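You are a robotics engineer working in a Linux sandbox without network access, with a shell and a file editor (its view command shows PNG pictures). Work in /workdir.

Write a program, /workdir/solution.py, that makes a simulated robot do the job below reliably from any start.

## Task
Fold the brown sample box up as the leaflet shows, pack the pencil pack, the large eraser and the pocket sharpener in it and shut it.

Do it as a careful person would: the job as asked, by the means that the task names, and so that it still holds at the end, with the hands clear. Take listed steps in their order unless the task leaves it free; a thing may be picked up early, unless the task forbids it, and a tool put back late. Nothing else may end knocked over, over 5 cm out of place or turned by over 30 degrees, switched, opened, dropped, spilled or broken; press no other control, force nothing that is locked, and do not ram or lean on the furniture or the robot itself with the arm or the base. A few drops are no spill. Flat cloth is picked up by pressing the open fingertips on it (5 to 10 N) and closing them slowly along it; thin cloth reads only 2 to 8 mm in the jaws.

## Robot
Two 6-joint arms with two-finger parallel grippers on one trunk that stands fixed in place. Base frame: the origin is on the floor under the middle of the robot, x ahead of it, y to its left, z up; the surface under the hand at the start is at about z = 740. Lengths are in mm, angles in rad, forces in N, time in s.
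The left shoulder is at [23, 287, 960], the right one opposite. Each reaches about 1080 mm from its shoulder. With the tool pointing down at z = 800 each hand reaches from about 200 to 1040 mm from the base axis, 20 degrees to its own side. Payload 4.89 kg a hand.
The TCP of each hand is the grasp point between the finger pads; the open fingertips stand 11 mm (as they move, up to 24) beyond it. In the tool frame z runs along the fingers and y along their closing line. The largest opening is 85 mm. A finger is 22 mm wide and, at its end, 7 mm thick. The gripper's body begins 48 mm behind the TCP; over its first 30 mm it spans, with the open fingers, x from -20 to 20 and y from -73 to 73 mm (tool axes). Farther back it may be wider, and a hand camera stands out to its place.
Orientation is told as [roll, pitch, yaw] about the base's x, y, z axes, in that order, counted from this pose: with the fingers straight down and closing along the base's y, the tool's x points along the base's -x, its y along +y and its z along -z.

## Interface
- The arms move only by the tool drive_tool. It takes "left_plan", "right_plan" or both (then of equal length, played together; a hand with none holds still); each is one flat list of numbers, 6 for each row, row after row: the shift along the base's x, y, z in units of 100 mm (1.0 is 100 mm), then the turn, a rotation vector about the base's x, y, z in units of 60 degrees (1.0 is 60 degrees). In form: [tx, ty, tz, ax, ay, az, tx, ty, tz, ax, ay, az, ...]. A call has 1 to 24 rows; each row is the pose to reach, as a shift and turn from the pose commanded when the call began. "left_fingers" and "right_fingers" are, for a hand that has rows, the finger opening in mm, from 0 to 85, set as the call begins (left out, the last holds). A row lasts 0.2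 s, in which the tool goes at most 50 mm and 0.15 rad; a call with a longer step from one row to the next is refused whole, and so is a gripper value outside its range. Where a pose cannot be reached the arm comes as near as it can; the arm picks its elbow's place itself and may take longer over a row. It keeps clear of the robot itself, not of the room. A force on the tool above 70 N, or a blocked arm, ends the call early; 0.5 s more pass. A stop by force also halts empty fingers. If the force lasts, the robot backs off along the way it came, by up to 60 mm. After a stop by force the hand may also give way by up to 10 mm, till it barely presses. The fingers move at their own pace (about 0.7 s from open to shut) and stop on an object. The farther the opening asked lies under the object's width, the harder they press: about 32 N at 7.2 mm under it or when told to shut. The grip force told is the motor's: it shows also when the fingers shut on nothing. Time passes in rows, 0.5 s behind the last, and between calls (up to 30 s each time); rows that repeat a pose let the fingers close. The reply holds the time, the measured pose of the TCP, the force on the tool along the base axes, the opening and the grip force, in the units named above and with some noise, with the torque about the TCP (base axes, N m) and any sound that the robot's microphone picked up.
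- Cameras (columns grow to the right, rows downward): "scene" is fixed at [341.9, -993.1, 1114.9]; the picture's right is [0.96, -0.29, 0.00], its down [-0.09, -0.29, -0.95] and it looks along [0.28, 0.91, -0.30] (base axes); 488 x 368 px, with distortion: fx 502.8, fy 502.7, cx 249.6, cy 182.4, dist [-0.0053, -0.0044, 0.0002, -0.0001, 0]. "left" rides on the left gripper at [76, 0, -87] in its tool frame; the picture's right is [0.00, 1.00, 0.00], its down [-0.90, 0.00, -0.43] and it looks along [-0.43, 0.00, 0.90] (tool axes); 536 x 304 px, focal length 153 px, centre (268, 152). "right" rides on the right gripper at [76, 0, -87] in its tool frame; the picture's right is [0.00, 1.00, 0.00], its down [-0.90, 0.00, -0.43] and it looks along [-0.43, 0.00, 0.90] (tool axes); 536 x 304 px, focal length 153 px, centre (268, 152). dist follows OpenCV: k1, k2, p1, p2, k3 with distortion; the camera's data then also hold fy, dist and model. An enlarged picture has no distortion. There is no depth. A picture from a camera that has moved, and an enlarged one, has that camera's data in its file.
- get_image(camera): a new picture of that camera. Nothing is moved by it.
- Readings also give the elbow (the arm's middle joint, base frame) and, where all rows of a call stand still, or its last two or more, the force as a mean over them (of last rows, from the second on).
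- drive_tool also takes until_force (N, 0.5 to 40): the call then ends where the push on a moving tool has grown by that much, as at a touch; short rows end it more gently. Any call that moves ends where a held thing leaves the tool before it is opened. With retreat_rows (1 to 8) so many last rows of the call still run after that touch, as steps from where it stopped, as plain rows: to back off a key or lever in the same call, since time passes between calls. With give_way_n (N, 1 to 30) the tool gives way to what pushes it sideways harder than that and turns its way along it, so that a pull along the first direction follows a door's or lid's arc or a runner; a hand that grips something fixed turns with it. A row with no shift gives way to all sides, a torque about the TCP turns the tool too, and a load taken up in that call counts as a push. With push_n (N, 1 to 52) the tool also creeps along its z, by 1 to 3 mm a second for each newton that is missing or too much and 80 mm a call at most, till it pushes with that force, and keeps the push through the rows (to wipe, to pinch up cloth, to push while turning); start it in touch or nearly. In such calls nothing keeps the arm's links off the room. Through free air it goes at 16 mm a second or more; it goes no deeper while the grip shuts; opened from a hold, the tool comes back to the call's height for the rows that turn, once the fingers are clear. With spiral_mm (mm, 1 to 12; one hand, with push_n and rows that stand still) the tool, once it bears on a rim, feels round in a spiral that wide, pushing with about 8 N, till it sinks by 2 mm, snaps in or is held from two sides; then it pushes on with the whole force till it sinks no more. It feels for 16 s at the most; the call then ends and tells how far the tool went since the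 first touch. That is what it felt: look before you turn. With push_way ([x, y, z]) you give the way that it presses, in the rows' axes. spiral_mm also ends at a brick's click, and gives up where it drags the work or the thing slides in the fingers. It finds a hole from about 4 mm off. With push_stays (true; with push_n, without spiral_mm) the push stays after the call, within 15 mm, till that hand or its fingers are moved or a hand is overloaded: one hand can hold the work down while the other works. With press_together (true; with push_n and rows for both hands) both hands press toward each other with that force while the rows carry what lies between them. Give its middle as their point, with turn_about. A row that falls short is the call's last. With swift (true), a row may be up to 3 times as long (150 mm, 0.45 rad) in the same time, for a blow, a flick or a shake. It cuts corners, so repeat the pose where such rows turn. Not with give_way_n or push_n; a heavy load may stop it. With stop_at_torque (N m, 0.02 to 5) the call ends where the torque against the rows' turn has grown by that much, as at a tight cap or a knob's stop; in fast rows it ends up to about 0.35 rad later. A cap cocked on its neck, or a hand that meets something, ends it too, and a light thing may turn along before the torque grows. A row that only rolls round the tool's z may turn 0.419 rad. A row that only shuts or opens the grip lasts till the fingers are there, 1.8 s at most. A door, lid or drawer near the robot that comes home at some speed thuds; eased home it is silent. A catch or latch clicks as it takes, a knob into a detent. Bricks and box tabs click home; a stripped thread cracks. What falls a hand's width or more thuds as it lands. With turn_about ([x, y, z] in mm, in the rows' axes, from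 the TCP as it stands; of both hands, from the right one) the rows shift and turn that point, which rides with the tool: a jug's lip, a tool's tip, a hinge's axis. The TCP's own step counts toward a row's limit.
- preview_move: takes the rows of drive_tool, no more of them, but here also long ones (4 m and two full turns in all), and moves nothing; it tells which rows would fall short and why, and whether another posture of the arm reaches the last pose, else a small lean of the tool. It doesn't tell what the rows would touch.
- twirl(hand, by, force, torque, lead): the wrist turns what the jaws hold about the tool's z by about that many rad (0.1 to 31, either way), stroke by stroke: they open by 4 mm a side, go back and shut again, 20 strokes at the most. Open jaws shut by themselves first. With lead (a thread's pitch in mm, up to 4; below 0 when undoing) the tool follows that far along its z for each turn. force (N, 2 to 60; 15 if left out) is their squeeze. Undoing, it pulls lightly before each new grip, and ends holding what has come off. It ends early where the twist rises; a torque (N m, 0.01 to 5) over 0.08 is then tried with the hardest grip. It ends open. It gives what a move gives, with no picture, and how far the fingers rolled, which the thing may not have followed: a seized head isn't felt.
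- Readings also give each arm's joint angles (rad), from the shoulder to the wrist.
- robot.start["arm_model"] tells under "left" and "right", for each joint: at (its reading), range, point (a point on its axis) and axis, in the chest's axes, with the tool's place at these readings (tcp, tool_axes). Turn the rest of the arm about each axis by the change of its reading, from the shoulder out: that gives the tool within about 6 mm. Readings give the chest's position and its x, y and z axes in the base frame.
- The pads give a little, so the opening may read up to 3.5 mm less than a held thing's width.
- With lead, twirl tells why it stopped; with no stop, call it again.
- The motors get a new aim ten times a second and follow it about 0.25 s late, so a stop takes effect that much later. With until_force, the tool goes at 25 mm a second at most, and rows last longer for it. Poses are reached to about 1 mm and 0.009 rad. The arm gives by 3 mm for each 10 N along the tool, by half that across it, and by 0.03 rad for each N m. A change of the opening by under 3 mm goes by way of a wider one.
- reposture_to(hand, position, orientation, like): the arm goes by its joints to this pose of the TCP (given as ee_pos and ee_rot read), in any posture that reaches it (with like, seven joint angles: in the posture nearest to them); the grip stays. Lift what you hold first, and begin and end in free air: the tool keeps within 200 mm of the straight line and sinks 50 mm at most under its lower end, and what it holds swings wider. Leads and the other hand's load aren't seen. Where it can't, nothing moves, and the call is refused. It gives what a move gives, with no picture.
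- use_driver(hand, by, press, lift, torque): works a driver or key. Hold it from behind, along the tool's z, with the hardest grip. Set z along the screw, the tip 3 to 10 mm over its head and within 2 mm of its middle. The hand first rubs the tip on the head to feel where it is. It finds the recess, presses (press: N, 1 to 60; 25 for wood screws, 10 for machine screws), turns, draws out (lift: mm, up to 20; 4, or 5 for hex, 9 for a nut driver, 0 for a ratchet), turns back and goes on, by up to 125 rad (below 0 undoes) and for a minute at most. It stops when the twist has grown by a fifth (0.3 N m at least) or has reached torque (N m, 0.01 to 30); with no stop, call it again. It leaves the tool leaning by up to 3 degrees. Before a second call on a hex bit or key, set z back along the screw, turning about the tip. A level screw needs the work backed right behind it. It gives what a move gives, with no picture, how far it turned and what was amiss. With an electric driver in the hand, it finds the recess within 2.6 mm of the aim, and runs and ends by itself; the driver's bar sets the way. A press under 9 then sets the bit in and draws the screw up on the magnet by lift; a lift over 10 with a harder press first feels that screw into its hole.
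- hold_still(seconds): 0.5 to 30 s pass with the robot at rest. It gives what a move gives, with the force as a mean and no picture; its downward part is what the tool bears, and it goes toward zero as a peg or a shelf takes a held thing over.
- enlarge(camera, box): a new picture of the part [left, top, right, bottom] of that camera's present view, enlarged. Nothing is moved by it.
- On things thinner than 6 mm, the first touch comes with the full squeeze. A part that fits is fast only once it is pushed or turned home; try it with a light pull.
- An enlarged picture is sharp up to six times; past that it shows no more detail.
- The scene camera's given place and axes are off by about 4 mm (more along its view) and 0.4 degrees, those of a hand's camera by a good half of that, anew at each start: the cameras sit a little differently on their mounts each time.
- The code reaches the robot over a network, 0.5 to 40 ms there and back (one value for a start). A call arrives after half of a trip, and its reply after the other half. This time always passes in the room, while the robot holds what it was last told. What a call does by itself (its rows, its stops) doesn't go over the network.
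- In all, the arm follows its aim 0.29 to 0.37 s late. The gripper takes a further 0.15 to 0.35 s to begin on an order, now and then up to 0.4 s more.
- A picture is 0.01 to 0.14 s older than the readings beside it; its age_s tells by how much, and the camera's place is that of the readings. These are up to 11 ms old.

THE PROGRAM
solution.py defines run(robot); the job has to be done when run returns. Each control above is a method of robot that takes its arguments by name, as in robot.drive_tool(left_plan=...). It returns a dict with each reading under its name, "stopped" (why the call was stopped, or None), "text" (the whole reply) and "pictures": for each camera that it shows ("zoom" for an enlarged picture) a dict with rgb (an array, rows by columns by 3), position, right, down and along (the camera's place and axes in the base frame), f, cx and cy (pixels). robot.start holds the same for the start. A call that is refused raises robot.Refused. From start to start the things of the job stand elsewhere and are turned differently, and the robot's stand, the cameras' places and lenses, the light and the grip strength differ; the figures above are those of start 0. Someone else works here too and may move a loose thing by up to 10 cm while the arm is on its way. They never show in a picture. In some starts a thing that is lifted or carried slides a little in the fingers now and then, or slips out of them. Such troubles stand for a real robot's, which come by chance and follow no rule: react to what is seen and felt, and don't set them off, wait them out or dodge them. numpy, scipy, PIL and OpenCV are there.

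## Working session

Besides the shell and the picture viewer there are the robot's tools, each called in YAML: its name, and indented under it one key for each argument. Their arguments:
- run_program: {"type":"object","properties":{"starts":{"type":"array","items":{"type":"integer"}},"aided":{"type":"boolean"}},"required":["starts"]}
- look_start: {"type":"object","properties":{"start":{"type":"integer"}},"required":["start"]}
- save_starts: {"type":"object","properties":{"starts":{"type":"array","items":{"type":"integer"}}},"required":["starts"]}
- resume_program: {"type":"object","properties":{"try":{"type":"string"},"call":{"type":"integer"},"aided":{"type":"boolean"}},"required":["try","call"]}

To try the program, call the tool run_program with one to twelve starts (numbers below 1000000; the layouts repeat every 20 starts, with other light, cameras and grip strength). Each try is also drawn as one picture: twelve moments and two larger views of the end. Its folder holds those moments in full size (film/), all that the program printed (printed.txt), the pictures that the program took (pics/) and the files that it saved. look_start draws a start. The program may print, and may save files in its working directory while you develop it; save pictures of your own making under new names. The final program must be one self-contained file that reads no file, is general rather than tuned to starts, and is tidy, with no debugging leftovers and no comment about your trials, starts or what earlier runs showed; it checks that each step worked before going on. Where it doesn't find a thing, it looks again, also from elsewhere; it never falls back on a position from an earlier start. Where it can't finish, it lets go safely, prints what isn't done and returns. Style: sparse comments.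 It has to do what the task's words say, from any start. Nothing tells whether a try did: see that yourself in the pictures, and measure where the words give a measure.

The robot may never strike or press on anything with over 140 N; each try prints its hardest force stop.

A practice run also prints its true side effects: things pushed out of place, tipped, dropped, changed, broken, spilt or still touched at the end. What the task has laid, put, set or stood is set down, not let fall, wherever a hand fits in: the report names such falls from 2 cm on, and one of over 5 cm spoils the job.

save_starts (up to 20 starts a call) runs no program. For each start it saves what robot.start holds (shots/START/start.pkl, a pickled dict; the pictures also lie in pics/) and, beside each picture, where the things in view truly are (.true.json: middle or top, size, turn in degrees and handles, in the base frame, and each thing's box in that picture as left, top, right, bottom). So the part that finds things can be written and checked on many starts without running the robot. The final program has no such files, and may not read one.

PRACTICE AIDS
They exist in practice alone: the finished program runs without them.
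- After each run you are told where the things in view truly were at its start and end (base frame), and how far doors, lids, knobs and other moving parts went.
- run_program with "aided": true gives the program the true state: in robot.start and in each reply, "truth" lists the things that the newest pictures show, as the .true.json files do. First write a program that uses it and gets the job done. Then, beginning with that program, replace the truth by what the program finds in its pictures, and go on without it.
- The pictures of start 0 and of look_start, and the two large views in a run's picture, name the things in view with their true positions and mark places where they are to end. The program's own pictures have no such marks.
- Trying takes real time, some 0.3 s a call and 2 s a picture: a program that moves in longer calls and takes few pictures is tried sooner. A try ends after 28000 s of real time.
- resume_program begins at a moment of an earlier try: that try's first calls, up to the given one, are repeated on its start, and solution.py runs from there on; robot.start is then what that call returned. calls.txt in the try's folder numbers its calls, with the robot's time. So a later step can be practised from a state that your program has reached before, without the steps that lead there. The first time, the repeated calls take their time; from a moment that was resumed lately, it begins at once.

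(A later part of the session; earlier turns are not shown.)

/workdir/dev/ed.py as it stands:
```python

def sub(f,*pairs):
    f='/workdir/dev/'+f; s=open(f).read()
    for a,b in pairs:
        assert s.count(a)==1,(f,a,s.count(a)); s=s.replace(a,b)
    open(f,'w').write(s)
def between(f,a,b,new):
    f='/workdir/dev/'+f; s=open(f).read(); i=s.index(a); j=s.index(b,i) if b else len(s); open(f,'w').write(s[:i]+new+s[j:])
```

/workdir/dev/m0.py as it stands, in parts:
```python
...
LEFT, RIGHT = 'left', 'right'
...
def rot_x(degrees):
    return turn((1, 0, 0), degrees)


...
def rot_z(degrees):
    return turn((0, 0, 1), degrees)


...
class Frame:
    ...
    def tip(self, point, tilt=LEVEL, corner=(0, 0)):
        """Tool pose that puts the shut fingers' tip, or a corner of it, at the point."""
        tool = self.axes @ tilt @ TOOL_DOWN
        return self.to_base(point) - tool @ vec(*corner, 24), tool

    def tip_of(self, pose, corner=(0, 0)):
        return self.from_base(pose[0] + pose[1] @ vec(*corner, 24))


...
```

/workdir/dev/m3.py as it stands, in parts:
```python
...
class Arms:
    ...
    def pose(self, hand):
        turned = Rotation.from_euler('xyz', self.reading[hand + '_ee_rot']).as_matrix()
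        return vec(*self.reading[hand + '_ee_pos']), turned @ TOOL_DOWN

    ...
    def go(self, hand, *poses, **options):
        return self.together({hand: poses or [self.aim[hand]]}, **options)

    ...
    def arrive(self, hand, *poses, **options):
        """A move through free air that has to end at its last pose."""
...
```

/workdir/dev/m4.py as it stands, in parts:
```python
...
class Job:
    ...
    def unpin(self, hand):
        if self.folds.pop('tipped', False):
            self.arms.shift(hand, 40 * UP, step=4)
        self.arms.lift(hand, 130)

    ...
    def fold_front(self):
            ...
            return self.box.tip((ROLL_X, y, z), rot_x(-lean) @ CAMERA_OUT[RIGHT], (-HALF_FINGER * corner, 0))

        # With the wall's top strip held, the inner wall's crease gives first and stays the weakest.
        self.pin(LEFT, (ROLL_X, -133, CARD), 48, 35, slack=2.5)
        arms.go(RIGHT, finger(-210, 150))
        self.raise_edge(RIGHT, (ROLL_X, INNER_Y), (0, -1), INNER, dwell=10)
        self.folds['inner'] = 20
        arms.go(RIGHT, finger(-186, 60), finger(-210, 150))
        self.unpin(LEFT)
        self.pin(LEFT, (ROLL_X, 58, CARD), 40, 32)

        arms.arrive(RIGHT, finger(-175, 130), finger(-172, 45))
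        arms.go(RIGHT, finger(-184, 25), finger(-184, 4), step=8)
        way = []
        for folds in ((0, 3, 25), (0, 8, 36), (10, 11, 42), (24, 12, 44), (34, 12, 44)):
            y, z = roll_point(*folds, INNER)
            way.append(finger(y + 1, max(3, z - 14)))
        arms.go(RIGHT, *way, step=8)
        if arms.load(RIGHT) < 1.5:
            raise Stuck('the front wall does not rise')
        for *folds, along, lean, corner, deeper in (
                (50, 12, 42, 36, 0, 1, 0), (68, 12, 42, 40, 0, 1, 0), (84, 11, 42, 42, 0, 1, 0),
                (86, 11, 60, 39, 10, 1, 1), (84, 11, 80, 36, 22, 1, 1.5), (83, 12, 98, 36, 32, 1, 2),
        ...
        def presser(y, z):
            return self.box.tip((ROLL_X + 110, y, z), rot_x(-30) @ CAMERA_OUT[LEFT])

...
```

run_program:
  starts: [5,6,4,7]
  aided: true

```text
start 5: the program ran to its end; ended at 298 s after 176 calls; force stops 0; side effects: none; picture: runs/043_start5/film.png
truly, at the start (base frame, mm): brown sample box middle [582.0, -106.0, 741.0], turned -2.0 degrees; pencil pack middle [663.0, -465.0, 748.0], turned 130.0 degrees; brown sample box inside top [582.0, -104.0, 743.0], turned -2.0 degrees; large eraser middle [676.0, 293.0, 748.0], turned -175.0 degrees; pocket sharpener middle [885.0, 298.0, 749.0], turned 27.0 degrees; brown sample box lid flap middle [592.0, 196.0, 741.0], turned to 0.0 degrees (shut 90.0, open 0.0); brown sample box lid middle [588.0, 100.0, 741.0], turned to 0.0 degrees (shut 90.0, open 0.0); brown sample box right lid wing middle [716.0, 99.0, 741.0], turned to 0.0 degrees (shut 90.0, open 0.0); brown sample box back wall middle [585.0, 0.0, 741.0], turned to -0.0 degrees (shut 90.0, open 0.0); brown sample box left lid wing middle [461.0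, 108.0, 741.0], turned to 0.0 degrees (shut 90.0, open 0.0); brown sample box inner wall middle [576.0, -266.0, 741.0], turned to -0.0 degrees (shut 90.0, open 0.0); brown sample box right back ear middle [723.0, -5.0, 741.0], turned to 0.0 degrees (shut 90.0, open 0.0); brown sample box right front ear middle [716.0, -218.0, 741.0], turned to -0.0 degrees (shut 90.0, open 0.0); brown sample box wall top middle [577.0, -239.0, 741.0], turned to -0.0 degrees (shut 90.0, open 0.0); brown sample box front wall middle [578.0, -211.0, 741.0], turned to -0.0 degrees (shut 90.0, open 0.0); brown sample box right side middle [720.0, -110.0, 741.0], turned to 0.0 degrees (shut 90.0, open 0.0)
truly, at the end (base frame, mm): brown sample box middle [584.0, -139.0, 741.0], turned -2.0 degrees; pencil pack middle [663.0, -465.0, 748.0], turned 130.0 degrees; brown sample box inside top [584.0, -137.0, 743.0], turned -2.0 degrees; large eraser middle [676.0, 293.0, 748.0], turned -175.0 degrees; pocket sharpener middle [885.0, 298.0, 749.0], turned 27.0 degrees; brown sample box inner wall middle [581.0, -228.0, 795.0], turned to 72.9 degrees (shut 90.0, open 0.0); brown sample box right side middle [700.0, -142.0, 766.0], turned to 84.6 degrees (shut 90.0, open 0.0); brown sample box right front ear middle [668.0, -221.0, 768.0], turned to 88.2 degrees (shut 90.0, open 0.0); brown sample box wall top middle [580.0, -250.0, 783.0], turned to 33.1 degrees (shut 90.0, open 0.0); brown sample box left front ear middle [494.0, -215.0, 768.0], turned to 88.3 degrees (shut 90.0, open 0.0); brown sample box right back ear middle [675.0, -64.0, 768.0], turned to 91.0 degrees (shut 90.0, open 0.0); brown sample box front wall middle [581.0, -235.0, 761.0], turned to 52.3 degrees (shut 90.0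, open 0.0); brown sample box left side middle [468.0, -135.0, 766.0], turned to 85.2 degrees (shut 90.0, open 0.0); brown sample box left back ear middle [497.0, -58.0, 768.0], turned to 90.6 degrees (shut 90.0, open 0.0); brown sample box back wall middle [587.0, -33.0, 741.0], turned to 0.0 degrees (shut 90.0, open 0.0); brown sample box right lid wing middle [718.0, 67.0, 742.0], turned to 0.0 degrees (shut 90.0, open 0.0)
truly, parts that move: brown sample box lid flap turns from 90 (shut) to 0 (open) degrees: 0 at the start, 0 to 0 on the way, 0 at the end; brown sample box lid turns from 90 (shut) to 0 (open) degrees: 0 at the start, -0.2 to 0 on the way, -0 at the end; brown sample box right lid wing turns from 90 (shut) to 0 (open) degrees: 0 at the start, 0 to 0 on the way, 0 at the end; brown sample box back wall turns from 90 (shut) to 0 (open) degrees: -0 at the start, -0 to 0.6 on the way, 0 at the end; brown sample box left lid wing turns from 90 (shut) to 0 (open) degrees: 0 at the start, 0 to 0 on the way, 0 at the end; brown sample box inner wall turns from 90 (shut) to 0 (open) degrees: -0 at the start, -0.1 to 126 on the way, 72.9 at the end; brown sample box right back ear turns from 90 (shut) to 0 (open) degrees: 0 at the start, -22.8 to 157.9 on the way, 91 at the end; brown sample box right front ear turns from 90 (shut) to 0 (open) degrees: -0 at the start, -22.8 to 158.7 on the way, 88.2 at the end
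Stopped: the tabs do not click into their slots. Not done: folding and locking the front wall; folding the back wall; folding the lid's wings and flap; packing the pencil pack; packing the eraser; packing the sharpener; shutting the lid

start 6: the program ran to its end; ended at 290 s after 172 calls; force stops 1, the hardest at 70 N; side effects: none; picture: runs/043_start6/film.png
truly, at the start (base frame, mm): brown sample box middle [465.0, 18.0, 741.0], turned -13.0 degrees; pencil pack middle [594.0, -262.0, 748.0], turned 8.0 degrees; brown sample box inside top [465.0, 19.0, 743.0], turned -13.0 degrees; large eraser middle [379.0, 391.0, 748.0], turned 76.0 degrees; pocket sharpener middle [645.0, 411.0, 749.0], turned -29.0 degrees; brown sample box right front ear middle [575.0, -118.0, 741.0], turned to -0.0 degrees (shut 90.0, open 0.0); brown sample box right side middle [600.0, -14.0, 741.0], turned to 0.0 degrees (shut 90.0, open 0.0); brown sample box front wall middle [441.0, -86.0, 741.0], turned to -0.0 degrees (shut 90.0, open 0.0); brown sample box lid flap middle [533.0, 312.0, 741.0], turned to 0.0 degrees (shut 90.0, open 0.0); brown sample box wall top middle [435.0, -112.0, 741.0], turned to -0.0 degrees (shut 90.0, open 0.0); brown sample box inner wall middle [429.0, -138.0, 741.0], turned to -0.0 degrees (shut 90.0, open 0.0); brown sample box right back ear middle [623.0, 89.0, 741.0], turned to 0.0 degrees (shut 90.0, open 0.0); brown sample box lid middle [512.0, 218.0, 741.0], turned to 0.0 degrees (shut 90.0, open 0.0); brown sample box left lid wing middle [388.0, 250.0, 741.0], turned to 0.0 degrees (shut 90.0, open 0.0); brown sample box back wall middle [489.0, 121.0, 741.0], turned to -0.0 degrees (shut 90.0, open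 0.0); brown sample box left front ear middle [306.0, -56.0, 741.0], turned to -0.0 degrees (shut 90.0, open 0.0)
truly, at the end (base frame, mm): brown sample box middle [459.0, -12.0, 741.0], turned -12.0 degrees; pencil pack middle [594.0, -262.0, 748.0], turned 8.0 degrees; brown sample box inside top [459.0, -11.0, 743.0], turned -12.0 degrees; large eraser middle [379.0, 391.0, 748.0], turned 76.0 degrees; pocket sharpener middle [645.0, 411.0, 749.0], turned -29.0 degrees; brown sample box inner wall middle [440.0, -101.0, 796.0], turned to 71.8 degrees (shut 90.0, open 0.0); brown sample box right front ear middle [535.0, -109.0, 774.0], turned to 88.5 degrees (shut 90.0, open 0.0); brown sample box wall top middle [436.0, -122.0, 783.0], turned to 32.4 degrees (shut 90.0, open 0.0); brown sample box right side middle [578.0, -37.0, 764.0], turned to 70.4 degrees (shut 90.0, open 0.0); brown sample box left front ear middle [357.0, -72.0, 769.0], turned to 88.1 degrees (shut 90.0, open 0.0); brown sample box front wall middle [439.0, -107.0, 761.0], turned to 51.8 degrees (shut 90.0, open 0.0); brown sample box right back ear middle [569.0, 44.0, 773.0], turned to 91.2 degrees (shut 90.0, open 0.0); brown sample box left side middle [345.0, 12.0, 766.0], turned to 83.4 degrees (shut 90.0, open 0.0); brown sample box left back ear middle [387.0, 82.0, 768.0], turned to 91.1 degrees (shut 90.0, open 0.0); brown sample box back wall middle [481.0, 91.0, 742.0], turned to 0.0 degrees (shut 90.0, open 0.0); brown sample box right lid wing middle [627.0, 166.0, 742.0], turned to 0.1 degrees (shut 90.0, open 0.0)
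truly, parts that move: brown sample box right front ear turns from 90 (shut) to 0 (open) degrees: -0 at the start, -23 to 158.1 on the way, 88.5 at the end; brown sample box right side turns from 90 (shut) to 0 (open) degrees: 0 at the start, 0 to 144.4 on the way, 70.4 at the end; brown sample box front wall turns from 90 (shut) to 0 (open) degrees: -0 at the start, -0.3 to 90.7 on the way, 51.8 at the end; brown sample box lid flap turns from 90 (shut) to 0 (open) degrees: 0 at the start, 0 to 0 on the way, 0 at the end; brown sample box wall top turns from 90 (shut) to 0 (open) degrees: -0 at the start, -0 to 59.3 on the way, 32.4 at the end; brown sample box inner wall turns from 90 (shut) to 0 (open) degrees: -0 at the start, -0.1 to 124.3 on the way, 71.8 at the end; brown sample box right back ear turns from 90 (shut) to 0 (open) degrees: 0 at the start, -23 to 158.6 on the way, 91.2 at the end; brown sample box lid turns from 90 (shut) to 0 (open) degrees: 0 at the start, -0.2 to 0 on the way, -0.1 at the end
Stopped: the tabs do not click into their slots. Not done: folding and locking the front wall; folding the back wall; folding the lid's wings and flap; packing the pencil pack; packing the eraser; packing the sharpener; shutting the lid

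start 4: the program ran to its end; ended at 297 s after 173 calls; force stops 0; side effects: none; picture: runs/043_start4/film.png
truly, at the start (base frame, mm): brown sample box middle [650.0, -115.0, 741.0], turned 36.0 degrees; pencil pack middle [646.0, -436.0, 748.0], turned -131.0 degrees; brown sample box inside top [649.0, -113.0, 743.0], turned 36.0 degrees; large eraser middle [559.0, 291.0, 748.0], turned -149.0 degrees; pocket sharpener middle [851.0, 256.0, 749.0], turned -124.0 degrees; brown sample box left front ear middle [601.0, -283.0, 741.0], turned to -0.0 degrees (shut 90.0, open 0.0); brown sample box left side middle [538.0, -196.0, 741.0], turned to 0.0 degrees (shut 90.0, open 0.0); brown sample box front wall middle [712.0, -201.0, 741.0], turned to -0.0 degrees (shut 90.0, open 0.0); brown sample box wall top middle [728.0, -223.0, 741.0], turned to -0.0 degrees (shut 90.0, open 0.0); brown sample box inner wall middle [744.0, -244.0, 741.0], turned to -0.0 degrees (shut 90.0, open 0.0); brown sample box right lid wing middle [631.0, 130.0, 741.0], turned to 0.0 degrees (shut 90.0, open 0.0); brown sample box left back ear middle [477.0, -111.0, 741.0], turned to 0.0 degrees (shut 90.0, open 0.0); brown sample box back wall middle [588.0, -29.0, 741.0], turned to -0.0 degrees (shut 90.0, open 0.0); brown sample box right back ear middle [700.0, 51.0, 741.0], turned to 0.0 degrees (shut 90.0, open 0.0); brown sample box lid middle [529.0, 52.0, 741.0], turned to -0.0 degrees (shut 90.0, open 0.0); brown sample box lid flap middle [473.0, 130.0, 741.0], turned to 0.0 degrees (shut 90.0, open 0.0)
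truly, at the end (base frame, mm): brown sample box middle [669.0, -142.0, 741.0], turned 36.0 degrees; pencil pack middle [646.0, -436.0, 748.0], turned -131.0 degrees; brown sample box inside top [669.0, -140.0, 743.0], turned 36.0 degrees; large eraser middle [559.0, 291.0, 748.0], turned -149.0 degrees; pocket sharpener middle [851.0, 256.0, 749.0], turned -124.0 degrees; brown sample box inner wall middle [722.0, -215.0, 795.0], turned to 72.2 degrees (shut 90.0, open 0.0); brown sample box right side middle [764.0, -74.0, 766.0], turned to 84.4 degrees (shut 90.0, open 0.0); brown sample box right front ear middle [786.0, -155.0, 768.0], turned to 88.4 degrees (shut 90.0, open 0.0); brown sample box wall top middle [734.0, -232.0, 783.0], turned to 33.2 degrees (shut 90.0, open 0.0); brown sample box left front ear middle [644.0, -257.0, 769.0], turned to 88.4 degrees (shut 90.0, open 0.0); brown sample box front wall middle [726.0, -220.0, 761.0], turned to 52.3 degrees (shut 90.0, open 0.0); brown sample box right back ear middle [697.0, -26.0, 768.0], turned to 90.1 degrees (shut 90.0, open 0.0); brown sample box left side middle [574.0, -210.0, 766.0], turned to 83.5 degrees (shut 90.0, open 0.0); brown sample box left back ear middle [551.0, -131.0, 768.0], turned to 90.6 degrees (shut 90.0, open 0.0); leaflet middle [978.0, -137.0, 873.0], turned -85.0 degrees; brown sample box back wall middle [608.0, -56.0, 741.0], turned to 0.0 degrees (shut 90.0, open 0.0)
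truly, parts that move: brown sample box left front ear turns from 90 (shut) to 0 (open) degrees: -0 at the start, -17.3 to 159 on the way, 88.4 at the end; brown sample box left side turns from 90 (shut) to 0 (open) degrees: 0 at the start, 0 to 142.3 on the way, 83.5 at the end; brown sample box front wall turns from 90 (shut) to 0 (open) degrees: -0 at the start, -0.3 to 90.7 on the way, 52.3 at the end; brown sample box wall top turns from 90 (shut) to 0 (open) degrees: -0 at the start, -0 to 59.2 on the way, 33.2 at the end; brown sample box inner wall turns from 90 (shut) to 0 (open) degrees: -0 at the start, -0 to 123.8 on the way, 72.2 at the end; brown sample box right lid wing turns from 90 (shut) to 0 (open) degrees: 0 at the start, 0 to 0 on the way, 0 at the end; brown sample box left back ear turns from 90 (shut) to 0 (open) degrees: 0 at the start, -17.2 to 157.4 on the way, 90.6 at the end; brown sample box back wall turns from 90 (shut) to 0 (open) degrees: -0 at the start, -0 to 0.2 on the way, 0 at the end
Stopped: the tabs do not click into their slots. Not done: folding and locking the front wall; folding the back wall; folding the lid's wings and flap; packing the pencil pack; packing the eraser; packing the sharpener; shutting the lid

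start 7: the program ran to its end; ended at 325 s after 185 calls; force stops 0; side effects: none; picture: runs/043_start7/film.png
truly, at the start (base frame, mm): brown sample box middle [725.0, -123.0, 741.0], turned 5.0 degrees; pencil pack middle [653.0, -441.0, 748.0], turned 50.0 degrees; brown sample box inside top [725.0, -121.0, 743.0], turned 5.0 degrees; large eraser middle [688.0, 312.0, 748.0], turned -36.0 degrees; pocket sharpener middle [793.0, 320.0, 749.0], turned -4.0 degrees; brown sample box lid flap middle [699.0, 179.0, 741.0], turned to 0.0 degrees (shut 90.0, open 0.0); brown sample box left front ear middle [597.0, -242.0, 741.0], turned to -0.0 degrees (shut 90.0, open 0.0); brown sample box front wall middle [735.0, -228.0, 741.0], turned to -0.0 degrees (shut 90.0, open 0.0); brown sample box wall top middle [737.0, -255.0, 741.0], turned to -0.0 degrees (shut 90.0, open 0.0); brown sample box inner wall middle [740.0, -282.0, 741.0], turned to -0.0 degrees (shut 90.0, open 0.0); brown sample box left side middle [588.0, -135.0, 741.0], turned to 0.0 degrees (shut 90.0, open 0.0); brown sample box lid middle [707.0, 83.0, 741.0], turned to 0.0 degrees (shut 90.0, open 0.0); brown sample box left lid wing middle [579.0, 75.0, 741.0], turned to 0.0 degrees (shut 90.0, open 0.0); brown sample box right lid wing middle [834.0, 97.0, 741.0], turned to 0.0 degrees (shut 90.0, open 0.0); brown sample box left back ear middle [579.0, -30.0, 741.0], turned to 0.0 degrees (shut 90.0, open 0.0); brown sample box right front ear middle [872.0, -217.0, 741.0], turned to -0.0 degrees (shut 90.0, open 0.0)
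truly, at the end (base frame, mm): brown sample box middle [732.0, -157.0, 742.0], turned 5.0 degrees; pencil pack middle [653.0, -441.0, 748.0], turned 50.0 degrees; brown sample box inside top [732.0, -156.0, 743.0], turned 5.0 degrees; large eraser middle [688.0, 312.0, 748.0], turned -36.0 degrees; pocket sharpener middle [793.0, 320.0, 749.0], turned -4.0 degrees; brown sample box inner wall middle [740.0, -245.0, 793.0], turned to 73.2 degrees (shut 90.0, open 0.0); brown sample box wall top middle [742.0, -268.0, 783.0], turned to 38.8 degrees (shut 90.0, open 0.0); brown sample box right side middle [848.0, -147.0, 766.0], turned to 84.8 degrees (shut 90.0, open 0.0); brown sample box right front ear middle [826.0, -228.0, 768.0], turned to 87.9 degrees (shut 90.0, open 0.0); brown sample box left front ear middle [652.0, -244.0, 768.0], turned to 87.8 degrees (shut 90.0, open 0.0); brown sample box front wall middle [740.0, -253.0, 761.0], turned to 52.3 degrees (shut 90.0, open 0.0); brown sample box left side middle [616.0, -167.0, 766.0], turned to 84.8 degrees (shut 90.0, open 0.0); brown sample box right back ear middle [814.0, -72.0, 768.0], turned to 90.6 degrees (shut 90.0, open 0.0); brown sample box left back ear middle [636.0, -87.0, 768.0], turned to 90.7 degrees (shut 90.0, open 0.0); brown sample box back wall middle [723.0, -52.0, 742.0], turned to -0.0 degrees (shut 90.0, open 0.0); leaflet middle [1036.0, -10.0, 873.0], turned -96.0 degrees
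truly, parts that move: brown sample box lid flap turns from 90 (shut) to 0 (open) degrees: 0 at the start, 0 to 0 on the way, 0 at the end; brown sample box left front ear turns from 90 (shut) to 0 (open) degrees: -0 at the start, -23.3 to 157.6 on the way, 87.8 at the end; brown sample box front wall turns from 90 (shut) to 0 (open) degrees: -0 at the start, -0.3 to 90.7 on the way, 52.3 at the end; brown sample box wall top turns from 90 (shut) to 0 (open) degrees: -0 at the start, -0 to 70.2 on the way, 38.8 at the end; brown sample box inner wall turns from 90 (shut) to 0 (open) degrees: -0 at the start, -0.1 to 126.1 on the way, 73.2 at the end; brown sample box left side turns from 90 (shut) to 0 (open) degrees: 0 at the start, 0 to 144.5 on the way, 84.8 at the end; brown sample box lid turns from 90 (shut) to 0 (open) degrees: 0 at the start, -0.2 to 0.1 on the way, -0 at the end; brown sample box left lid wing turns from 90 (shut) to 0 (open) degrees: 0 at the start, 0 to 0 on the way, 0 at the end
Stopped: the tabs do not click into their slots. Not done: folding and locking the front wall; folding the back wall; folding the lid's wings and flap; packing the pencil pack; packing the eraser; packing the sharpener; shutting the lid
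```

```bash
cd /workdir; sed -n '/=== step 4/,$p' runs/043_start5/log.txt | cut -c1-190 | tail -62
```

```text
#128 t241 fold_front:869  l(-25.9,50.4,5.0)F(0,-1,31) R(-25.2,-60.4,55.4)F(1,1,5) B-0.5,+1.3,-0.3 fw=88 iw=94 
#129 t242 fold_front:869  l(-25.9,50.4,5.0)F(-0,-1,31) R(-25.2,-60.2,44.1)F(1,1,4) B-0.5,+1.3,-0.3 fw=90 iw=114 
#130 t243 fold_front:869  l(-26.0,50.6,5.1)F(1,1,28) R(-24.5,-52.1,33.7)F(0,-3,14) B-0.5,+1.3,-0.3 iw=124 rfe=90 wt=11 
#131 t243 fold_front:869  l(-26.1,50.5,5.0)F(-0,-2,31) R(-25.0,-48.1,24.4)F(1,5,11) B-0.5,+1.3,-0.3 iw=126 wt=18 
#132 t244 fold_front:869  l(-26.1,50.5,5.0)F(-1,-0,30) R(-24.7,-47.6,14.0)F(2,6,8) B-0.5,+1.3,-0.3 ls=86 rs=86 wt=28 
#133 t245 fold_front:872  l(-26.1,50.4,5.0)F(-1,-1,30) R(-24.9,-50.7,11.6)F(2,9,0) B-0.5,+0.3,-0.3 wt=34 
#134 t246 fold_front:872  l(-26.2,50.2,5.1)F(-1,-2,31) R(-25.5,-53.5,11.3)F(2,10,-2) B-0.5,+0.3,-0.3 wt=38 
#135 t247 fold_front:872  l(-26.2,49.9,5.1)F(-1,-2,30) R(-25.8,-57.2,11.8)F(2,10,-2) B-0.5,+0.3,-0.3 wt=44 
#136 t248 fold_front:872  l(-26.2,49.8,5.1)F(-1,-2,31) R(-26.1,-59.9,10.7)F(0,11,-4) B-0.5,+0.3,-0.3 iw=124 wt=48 
#137 t249 fold_front:872  l(-26.1,49.3,5.0)F(-1,-3,31) R(-26.1,-62.7,10.1)F(-1,11,-4) B-0.5,-0.7,-0.3 ls=88 rs=88 wt=53 
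#138 t250 fold_front:872  l(-26.1,49.0,5.0)F(-1,-4,31) R(-26.0,-64.4,9.9)F(1,13,-5) B-0.5,-0.7,-0.3 iw=123 wt=57 
#139 t251 fold_front:872  l(-26.2,47.3,5.3)F(1,-9,30) R(-26.0,-66.3,10.8)F(-0,19,-6) B-0.4,-2.7,-0.3 
#140 t253 fold_front:873  l(-26.2,47.2,5.2)F(1,-9,29) R(-25.6,-64.3,7.6)F(-2,4,2) B-0.4,-2.7,-0.3 iw=121 
#141 t254 press:540<fold_front:874  l(-26.2,47.2,5.2)F(0,-10,31) R(-25.4,-65.6,7.5)F(-1,6,2) B-0.4,-2.7,-0.3 
#142 t255 press:540<fold_front:874  l(-26.2,47.3,5.2)F(1,-10,29) R(-25.3,-65.7,7.5)F(2,8,1) B-0.4,-2.7,-0.3 wt=58 
#143 t256 press:540<fold_front:874  l(-26.2,47.3,5.2)F(0,-10,30) R(-25.4,-65.7,7.5)F(-2,9,1) B-0.4,-2.7,-0.3 
#144 t257 fold_front:875  l(-26.2,47.3,5.2)F(0,-9,30) R(-25.1,-65.6,4.5)F(2,8,3) B-0.4,-2.7,-0.3 
#145 t258 press:540<fold_front:876  l(-26.1,47.3,5.2)F(1,-10,30) R(-25.0,-65.6,3.3)F(-1,7,11) B-0.4,-2.7,-0.3 
#146 t259 press:540<fold_front:876  l(-26.1,47.3,5.2)F(1,-9,29) R(-25.0,-65.6,3.2)F(-4,3,18) B-0.4,-2.7,-0.3 
#147 t260 press:540<fold_front:876  l(-26.1,47.4,5.2)F(2,-10,30) R(-25.0,-65.5,3.1)F(-5,2,24) B-0.4,-2.7,-0.3 
#148 t263 lift:553<unpin:723  L(-27.6,50.6,110.0)F(0,-0,-0) r(-24.8,-65.5,3.1)F(-5,2,26) B-0.4,-2.7,-0.3 
#149 t267 arrive:524<lock_tabs:892  L(84.7,-75.7,71.8)F(0,-1,0) r(-24.7,-65.6,3.1)F(-5,2,26) B-0.4,-2.7,-0.3 
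#150 t269 lock_tabs:894<fold_front:877 STOP L(86.2,-76.4,50.6)F(0,0,-1) r(-23.7,-65.1,3.6)F(-1,2,3) B+0.0,-16.7,+0.7 fw=89 iw=110 wt=48 
#151 t270 press:540<lock_tabs:896  L(87.0,-76.2,49.1)F(-0,1,1) r(-23.7,-65.1,3.6)F(-2,0,4) B+0.0,-16.7,+0.7 
#152 t271 press:540<lock_tabs:896  L(85.8,-76.3,46.1)F(-1,-0,0) r(-23.7,-65.1,3.6)F(-1,0,4) B+0.0,-16.7,+0.7 
#153 t272 press:540<lock_tabs:896  L(85.9,-76.2,43.2)F(-0,0,-0) r(-23.7,-65.1,3.6)F(-0,2,5) B+0.0,-16.7,+0.7 
#154 t273 press:540<lock_tabs:896  L(85.6,-76.2,40.3)F(-0,0,0) r(-23.7,-65.1,3.6)F(-1,1,5) B+0.0,-16.7,+0.7 
#155 t275 press:540<lock_tabs:896  L(86.4,-75.2,37.6)F(-1,-0,-0) r(-23.7,-65.1,3.6)F(-1,1,4) B+0.0,-16.7,+0.7 
#156 t276 press:540<lock_tabs:896  L(86.3,-75.1,34.2)F(-1,1,0) r(-23.7,-65.1,3.6)F(-0,1,4) B+0.0,-16.7,+0.7 
#157 t277 press:540<lock_tabs:896  L(85.3,-75.7,32.1)F(-0,1,1) r(-23.7,-65.2,3.6)F(-1,1,4) B+0.0,-16.7,+0.7 
#158 t278 press:540<lock_tabs:896  L(85.4,-75.0,29.5)F(-0,3,3) r(-23.6,-65.4,3.6)F(0,0,4) B+1.0,-16.7,+0.7 
#159 t279 press:540<lock_tabs:896  L(85.8,-75.3,27.4)F(1,2,4) r(-24.0,-65.6,3.6)F(1,-1,4) B+1.1,-17.7,-0.3 
#160 t280 press:540<lock_tabs:896  L(86.5,-75.5,25.2)F(1,4,5) B+0.1,-18.7,-0.3 
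#161 t281 press:540<lock_tabs:896  L(86.6,-74.6,23.6)F(1,2,8) r(-24.6,-65.6,3.5)F(-2,-0,3) B+0.1,-18.7,-0.3 
#162 t282 press:540<lock_tabs:896  L(87.5,-73.9,21.3)F(4,3,10) r(-24.9,-65.7,3.5)F(-3,-2,4) B+0.1,-18.7,-0.3 
#163 t283 press:540<lock_tabs:896  L(87.5,-73.5,16.1)F(1,4,6) r(-24.4,-66.0,3.7)F(-2,-2,3) B+1.1,-19.7,-1.3 
#164 t284 press:540<lock_tabs:896  L(87.7,-73.5,15.9)F(-0,4,11) r(-24.4,-65.8,3.7)F(-1,-2,4) B+1.1,-19.7,-1.3 
#165 t285 lock_tabs:899<fold_front:877  l(87.8,-73.6,15.8)F(0,2,11) R(-24.6,-67.0,3.8)F(-0,3,3) B+1.2,-20.7,-1.3 
#166 t286 press:540<lock_tabs:896  L(88.1,-73.6,15.7)F(-2,2,16) r(-24.7,-67.3,3.8)F(2,2,2) B+1.2,-20.7,-1.3 
#167 t287 press:540<lock_tabs:896  L(88.3,-73.5,15.5)F(-1,1,19) r(-24.7,-67.4,3.8)F(1,2,2) B+1.2,-20.7,-1.3 
#168 t288 press:540<lock_tabs:896  L(88.7,-73.5,15.2)F(-2,0,24) r(-24.8,-67.5,3.9)F(2,2,2) B+1.2,-20.7,-1.3 
#169 t289 press:540<lock_tabs:896  L(89.1,-73.5,14.7)F(-4,2,31) r(-24.9,-67.6,3.9)F(2,1,1) B+1.2,-20.7,-1.3 
#170 t290 press:540<lock_tabs:896  L(89.4,-73.6,14.4)F(-2,3,34) B+1.2,-20.7,-1.3 
#171 t291 press:540<lock_tabs:896  L(89.6,-73.4,14.2)F(-1,-0,39) B+1.2,-20.7,-1.3 
#172 t292 press:540<lock_tabs:896  L(89.8,-73.4,14.2)F(-3,-1,45) B+1.2,-20.7,-1.3 
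#173 t293 press:540<lock_tabs:896  L(90.1,-73.3,14.0)F(-4,-1,49) B+1.2,-20.7,-1.3 
#174 t294 lock_tabs:899<fold_front:877  l(90.3,-73.2,13.9)F(-2,-1,48) R(-24.8,-68.3,4.0)F(0,3,1) B+1.2,-20.7,-1.3 
FAIL Stuck('the tabs do not click into their slots')
Traceback (most recent call last):
  File "solution.py", line 1241, in step_w
    try: return f(s,*a,**k)
                ~^^^^^^^^^^
  File "solution.py", line 877, in fold_front
    self.lock_tabs()
    ~~~~~~~~~~~~~~^^
  File "solution.py", line 901, in lock_tabs
    raise Stuck('the tabs do not click into their slots')
<run_path>.Stuck: the tabs do not click into their slots

#175 t296 lift:553<let_go:1143  L(84.9,-72.0,177.6)F(-0,-0,-0) B+1.6,-34.7,-0.3 fw=52 iw=73 lfe=88 ls=85 rfe=88 rs=85 wt=33 
#176 t298 lift:553<let_go:1143  R(-25.1,-68.8,185.7)F(-0,-0,0) B+1.6,-34.7,-0.3 
END B+1.6,-34.7,-0.3 fw=52 iw=73 lbe=91 lfe=88 ls=85 rbe=91 rfe=88 rs=85 wt=33
```

```bash
cd /workdir; cat dev/e17.py | tail -40; echo ------; cat dev/e18.py | tail -40; ls runs | head -50 | tr '\n' ' '
```

```text
def run(robot):
    B=Bot(robot); T=truth(robot.start); c,yaw=boxframe(T); F=Frame(c,yaw); h='right'
    O=['fw','wt','iw']
    def fin(y,z,lean,corner): return F.tip((0,y,z),Rx(-lean)@Rz(90),(-11*corner,0,24))
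    B.go(right=[fin(-74,14,12,-1),fin(-76,9,6,-1)],step=3,wait=1); tell(B,F,'in',HANDS,O)
    press(B,h,F.R@A(0,-1,0),10,k=3); tell(B,F,'in',HANDS,O)
    p,Q=B.cmd[h]; B.go(right=(p-UP*5,Q),step=2,wait=1); tell(B,F,'down',HANDS,O)
    press(B,h,-UP,22,k=3.3,most=4); tell(B,F,'floor',HANDS,O)
    unhold(B,F,'left'); tell(B,F,'free',HANDS,O)
    R=Ry(-12)@Rx(-25)
    at=lambda z: F.tip((-85,-76,z),R)
    B.go(left=[F.tip((-85,0,90),R),at(75),at(60)]); tell(B,F,'above',HANDS,O)
    for z in range(56,38,-2):
        B.go(left=at(z),wait=1); tell(B,F,f'z{z}',HANDS,O)
        if B.force('left')[2]>40: break
    B.go(left=[at(75),F.tip((-40,40,90),Rx(-30))]); tell(B,F,'up',HANDS,O)
    p,Q=B.cmd[h]; B.go(right=[(p+UP*8+F.R@A(0,4,0),Q),(p+UP*80+F.R@A(0,10,0),Q),F.tip((0,-200,120))],step=15); tell(B,F,'free',HANDS,O)
    robot.get_image(camera='left'); snap(B)
------
def run(robot):
    B=Bot(robot); T=truth(robot.start); c,yaw=boxframe(T); F=Frame(c,yaw); h='right'
    O=['fw','wt','iw']
    R=Ry(-12)@Rx(-25)
    at=lambda z: F.tip((-85,-76,z),R)
    for h in HANDS:
        p,Q=B.cmd[h]; B.cmd[h]=(p-UP*B.force(h)[2]*(0.4 if h=='left' else 0.3),Q)
    for k in range(8):
        p,Q=B.cmd['left']; B.go(left=(p-2*UP,Q),wait=1); tell(B,F,f'z{k}',HANDS,O)
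        if B.force('left')[2]>48: break
    p,Q=B.cmd['left']; B.go(left=(p+40*UP,Q)); tell(B,F,'up',HANDS,O)
    p,Q=B.cmd['left']; B.go(left=(p+F.R@A(-40,60,30),Q)); tell(B,F,'up',HANDS,O)
    h='right'
    p,Q=B.cmd[h]; B.go(right=[(p+UP*8+F.R@A(0,4,0),Q),(p+UP*80+F.R@A(0,10,0),Q),F.tip((0,-200,120))],step=15); tell(B,F,'free',HANDS,O)
    robot.get_image(camera='left'); snap(B)
002_start5 003_start5 004_start5 005_start5 006_start5 007_start5 008_start5 009_start5 010_start5 011_start5 012_start5 013_start5 014_start5 015_start5 016_start5 017_start5 018_start5 019_start5 020_start5 021_start5 022_start5 023_start5 024_start5 025_start5 026_start5 027_start5 028_start5 029_start5 030_start5 031_start5 032_start5 033_start5 034_start5 035_start5 036_start5 037_start5 038_start5 039_start0 039_start1 039_start15 039_start2 039_start3 039_start4 039_start6 039_start7 039_start8 039_start9 040_start4 040_start5 040_start6 
```

```bash
cd /workdir/dev
python3 - <<'E'
from ed import sub
sub('m4.py',
("""        self.unpin(LEFT)
        way = [self.box.tip((40, 90, 130), rot_x(-35) @ rot_z(-45)), presser(20, 115), presser(-76, 90), presser(-76, 72)]
        arms.arrive(LEFT, *way)
        clicks = arms.clicks
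        arms.go(LEFT, presser(-76, 45), step=5, until_force=10)
""","""        self.unpin(LEFT)
        y = self.box.tip_of(arms.pose(RIGHT))[1] - 13
        way = [self.box.tip((40, 90, 130), rot_x(-35) @ rot_z(-45)), presser(20, 115), presser(y, 90), presser(y, 68)]
        arms.arrive(LEFT, *way)
        clicks = arms.clicks
        arms.go(LEFT, presser(y, 56), step=5)
"""))
E
cd ..; dev/B 043_start5 4; dev/B 043_start6 4;  dev/B 043_start4 4; dev/B 043_start7 4; for s in 6 4 7; do sed -n '/=== step 4/,$p' runs/043_start$s/log.txt | grep -n -B3 -A2 'lock_tabs:892' | cut -c1-170; done; sed -n '/=== step 1/,/=== step 4/p' runs/043_start6/log.txt | grep -E 'STOP|look|seen' | cut -c1-200
```

```text
/workdir/runs/043_start5 call 92
/workdir/runs/043_start6 call 86
/workdir/runs/043_start4 call 90
/workdir/runs/043_start7 call 98
54-#137 t248 press:540<fold_front:876  l(-24.1,49.3,5.1)F(-1,-10,31) R(-24.3,-65.0,3.6)F(-1,7,10) B-0.6,-1.9,-0.1 
55-#138 t248 press:540<fold_front:876  l(-24.1,49.3,5.1)F(0,-9,30) R(-24.3,-64.9,3.3)F(-2,1,21) B-0.6,-1.9,-0.1 
56-#139 t250 lift:553<unpin:723  L(-28.0,50.6,111.0)F(-0,-1,0) r(-24.2,-64.8,3.3)F(-3,1,22) B-0.6,-1.9,-0.1 
57:#140 t254 arrive:524<lock_tabs:892  L(85.7,-75.1,71.5)F(-0,1,-1) r(-24.2,-64.8,3.3)F(-2,1,22) B-0.6,-1.9,-0.1 
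58-#141 t256 lock_tabs:894<fold_front:877 STOP L(85.5,-75.8,51.6)F(-0,-1,0) B-0.4,-29.5,+0.9 fw=54 iw=75 lfe=88 ls=85 rfe=88 rs=86 wt=32 
59-#142 t257 press:540<lock_tabs:896  L(85.4,-75.8,48.9)F(-0,0,0) B-0.4,-29.5,+0.9 fw=52 iw=72 ls=84 
56-#143 t259 press:540<fold_front:876  l(-25.0,50.4,5.3)F(-1,-6,30) R(-25.1,-64.4,3.3)F(-2,2,17) B-0.8,-1.0,-0.3 
57-#144 t260 press:540<fold_front:876  l(-25.0,50.4,5.2)F(-1,-7,31) R(-25.1,-64.4,3.3)F(-3,3,22) B-0.8,-1.0,-0.3 
58-#145 t262 lift:553<unpin:723  L(-25.6,54.8,113.1)F(0,0,1) r(-25.0,-64.4,3.2)F(-4,4,22) B-0.8,-1.0,-0.3 
59:#146 t265 arrive:524<lock_tabs:892  L(85.3,-74.7,73.5)F(-0,-0,0) r(-24.8,-64.5,3.3)F(-4,3,22) B+0.0,-1.6,-0.3 
60-#147 t267 lock_tabs:894<fold_front:877 STOP L(84.7,-77.0,51.3)F(0,0,-1) r(-24.3,-64.7,3.7)F(-1,2,4) B-0.7,-18.2,+0.7 fw=89 iw=109 wt=47 
61-#148 t268 press:540<lock_tabs:896  L(84.5,-76.6,48.8)F(-0,1,0) B-0.7,-18.2,+0.7 
59-#154 t283 press:540<fold_front:876  l(-25.4,49.4,5.0)F(3,-7,29) R(-24.5,-65.4,3.4)F(-5,5,18) B-0.4,-2.4,-0.1 
60-#155 t284 press:540<fold_front:876  l(-25.4,49.4,5.0)F(1,-7,28) R(-24.2,-65.2,3.5)F(-3,3,21) B-0.4,-2.4,-0.1 
61-#156 t286 lift:553<unpin:723  L(-25.9,50.9,109.9)F(-0,-0,0) r(-24.1,-65.3,3.5)F(-4,3,24) B-0.4,-2.4,-0.1 
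62:#157 t291 arrive:524<lock_tabs:892  L(86.0,-75.9,72.9)F(-0,-0,0) r(-24.0,-65.4,3.5)F(-3,4,23) B-0.4,-2.4,-0.1 
63-#158 t293 lock_tabs:894<fold_front:877 STOP L(85.4,-76.6,52.0)F(1,1,2) B+0.5,-3.5,-0.1 iw=119 
64-#159 t294 press:540<lock_tabs:896  L(85.6,-76.4,51.5)F(0,0,7) r(-23.9,-65.4,3.9)F(-1,2,3) B+0.5,-3.5,-0.1 
#9 t15 pin:706<fold_sides:789 STOP L(1.1,15.6,5.2)F(-0,-0,1) B-0.6,+1.4,+0.1 
#13 t19 to_lookout:640<look:646  l(1.1,15.6,4.0)F(-1,-0,33) R(0.9,-129.7,270.0)F(-0,-0,0) B-0.6,+1.4,+0.1 
   look right B-0.8,+2.6,-0.0
#29 t50 to_lookout:640<look:646  l(0.6,16.5,3.9)F(-5,1,34) R(0.8,-132.2,270.1)F(0,0,-0) B-1.6,+2.4,-0.0 
   look right B-1.0,+2.5,+0.2 rbe=-8 rfe=-8 rs=84
   seen ('side', 1) [80, 90]
#45 t80 to_lookout:640<look:646  l(3.6,16.7,4.0)F(2,-0,33) R(-0.2,-130.9,272.3)F(0,-1,-0) B+2.1,+2.2,+0.2 
   look right B-0.2,+1.9,-0.1 lbe=-4 lfe=-4 ls=83 rbe=-8 rfe=-8 rs=84
   seen ('side', -1) [80, 90]
#51 t96 to_lookout:640<look:646  l(1.2,16.4,4.0)F(2,-0,33) R(0.6,-129.6,269.1)F(1,1,0) B-0.2,+1.9,-0.1 
   look right B-0.2,+1.9,-0.1 lbe=-4 lfe=90 ls=78 rbe=-8 rfe=-8 rs=84
   seen ('ear', -1, -1) [40, 50, 60, 70, 80, 90, 100, 110]
#57 t111 to_lookout:640<look:646  l(1.1,16.4,4.0)F(2,-0,33) R(-1.3,-131.3,268.6)F(-0,1,1) B-0.2,+1.9,-0.1 
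   look right B-0.1,+1.6,-0.1 lbe=-4 lfe=90 ls=78 rbe=-8 rfe=91 rs=79
   seen ('ear', 1, -1) [80, 90, 100, 110]
#60 t115 to_lookout:640<fold_ears:831  L(-0.4,238.2,268.0)F(0,1,-1) B-2.1,+1.1,-0.1 
#62 t121 pin:706<fold_ears:832 STOP R(0.8,-34.3,5.3)F(-0,1,1) B-2.1,+1.1,-0.1 
#65 t124 to_lookout:640<look:646  L(-0.0,238.8,269.6)F(-1,-0,-1) r(0.7,-34.3,4.0)F(-1,0,24) B-2.1,+1.1,-0.1 
   look left B-0.8,-0.3,+0.0 lbe=-4 lfe=90 ls=78 rbe=-8 rfe=91 rs=79
#74 t145 to_lookout:640<look:646  L(-1.5,239.0,271.0)F(-0,-0,0) r(2.2,-35.7,4.0)F(-1,1,22) B+0.2,-0.0,+0.0 
   look left B+0.1,+0.1,+0.0 lbe=92 lfe=90 ls=84 rbe=-8 rfe=91 rs=79
   seen ('ear', -1, 1) [20, 30, 40, 50, 60, 70, 80, 90, 100, 110]
#83 t166 to_lookout:640<look:646  L(1.8,239.8,269.2)F(-0,-0,-0) r(2.1,-35.6,4.0)F(-1,0,22) B+0.1,+0.1,+0.0 
   look left B+0.3,+0.0,+0.0 lbe=92 lfe=90 ls=84 rbe=92 rfe=91 rs=85
   seen ('ear', 1, 1) [50, 60, 70, 80, 90, 100, 110]
#86 t170 to_lookout:640<fold_ears:836  R(-1.7,-129.3,270.6)F(-0,-0,-0) B-0.7,-0.2,+0.0 
```

```bash
cd /workdir; dev/B 043_start5 4
```

```text
/workdir/runs/043_start5 call 92
```

resume_program:
  try: "043_start5"
  call: 92
  aided: true

```text
start 5: the program ran to its end; ended at 602 s after 255 calls; force stops 0; side effects: none; picture: runs/044_start5/film.png
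truly, at the start (base frame, mm): brown sample box middle [582.0, -106.0, 741.0], turned -2.0 degrees; pencil pack middle [663.0, -465.0, 748.0], turned 130.0 degrees; brown sample box inside top [582.0, -104.0, 743.0], turned -2.0 degrees; large eraser middle [676.0, 293.0, 748.0], turned -175.0 degrees; pocket sharpener middle [885.0, 298.0, 749.0], turned 27.0 degrees; brown sample box lid flap middle [592.0, 196.0, 741.0], turned to 0.0 degrees (shut 90.0, open 0.0); brown sample box lid middle [588.0, 100.0, 741.0], turned to 0.0 degrees (shut 90.0, open 0.0); brown sample box right lid wing middle [716.0, 99.0, 741.0], turned to 0.0 degrees (shut 90.0, open 0.0); brown sample box back wall middle [585.0, 0.0, 741.0], turned to -0.0 degrees (shut 90.0, open 0.0); brown sample box left lid wing middle [461.0, 108.0, 741.0], turned to 0.0 degrees (shut 90.0, open 0.0); brown sample box inner wall middle [576.0, -266.0, 741.0], turned to -0.0 degrees (shut 90.0, open 0.0); brown sample box right back ear middle [723.0, -5.0, 741.0], turned to 0.0 degrees (shut 90.0, open 0.0); brown sample box right front ear middle [716.0, -218.0, 741.0], turned to -0.0 degrees (shut 90.0, open 0.0); brown sample box wall top middle [577.0, -239.0, 741.0], turned to -0.0 degrees (shut 90.0, open 0.0); brown sample box front wall middle [578.0, -211.0, 741.0], turned to -0.0 degrees (shut 90.0, open 0.0); brown sample box right side middle [720.0, -110.0, 741.0], turned to 0.0 degrees (shut 90.0, open 0.0)
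truly, at the end (base frame, mm): brown sample box middle [584.0, -108.0, 741.0], turned -2.0 degrees; pencil pack middle [582.0, -66.0, 751.0], turned 178.0 degrees; brown sample box inside top [584.0, -106.0, 743.0], turned -2.0 degrees; large eraser middle [533.0, -130.0, 751.0], turned 88.0 degrees; pocket sharpener middle [885.0, 298.0, 749.0], turned 27.0 degrees; brown sample box wall top middle [582.0, -186.0, 790.0], turned to 82.7 degrees (shut 90.0, open 0.0); brown sample box left front ear middle [497.0, -184.0, 766.0], turned to 89.6 degrees (shut 90.0, open 0.0); brown sample box left side middle [470.0, -104.0, 766.0], turned to 88.8 degrees (shut 90.0, open 0.0); brown sample box inner wall middle [582.0, -183.0, 767.0], turned to 96.4 degrees (shut 90.0, open 0.0); brown sample box front wall middle [582.0, -190.0, 766.0], turned to 89.4 degrees (shut 90.0, open 0.0); brown sample box left back ear middle [499.0, -27.0, 766.0], turned to 89.9 degrees (shut 90.0, open 0.0); brown sample box right front ear middle [667.0, -189.0, 766.0], turned to 89.6 degrees (shut 90.0, open 0.0); brown sample box back wall middle [587.0, -3.0, 747.0], turned to 12.3 degrees (shut 90.0, open 0.0); brown sample box right side middle [699.0, -111.0, 766.0], turned to 88.8 degrees (shut 90.0, open 0.0); brown sample box right back ear middle [674.0, -32.0, 766.0], turned to 89.4 degrees (shut 90.0, open 0.0); brown sample box left lid wing middle [481.0, 98.0, 786.0], turned to 90.3 degrees (shut 90.0, open 0.0)
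truly, parts that move: brown sample box lid flap turns from 90 (shut) to 0 (open) degrees: 0 at the start, 0 to 99.9 on the way, 55.7 at the end; brown sample box lid turns from 90 (shut) to 0 (open) degrees: 0 at the start, -0.6 to 1.6 on the way, -0.6 at the end; brown sample box right lid wing turns from 90 (shut) to 0 (open) degrees: 0 at the start, 0 to 150.7 on the way, 88.4 at the end; brown sample box back wall turns from 90 (shut) to 0 (open) degrees: -0 at the start, -0.3 to 89.2 on the way, 12.3 at the end; brown sample box left lid wing turns from 90 (shut) to 0 (open) degrees: 0 at the start, 0 to 153.8 on the way, 90.3 at the end; brown sample box inner wall turns from 90 (shut) to 0 (open) degrees: -0 at the start, -0.8 to 125 on the way, 96.4 at the end; brown sample box right back ear turns from 90 (shut) to 0 (open) degrees: 0 at the start, -21.3 to 156.6 on the way, 89.4 at the end; brown sample box right front ear turns from 90 (shut) to 0 (open) degrees: -0 at the start, -21.3 to 158.4 on the way, 89.6 at the end
Stopped: the eraser cannot be gripped. Not done: packing the eraser; packing the sharpener; shutting the lid
```

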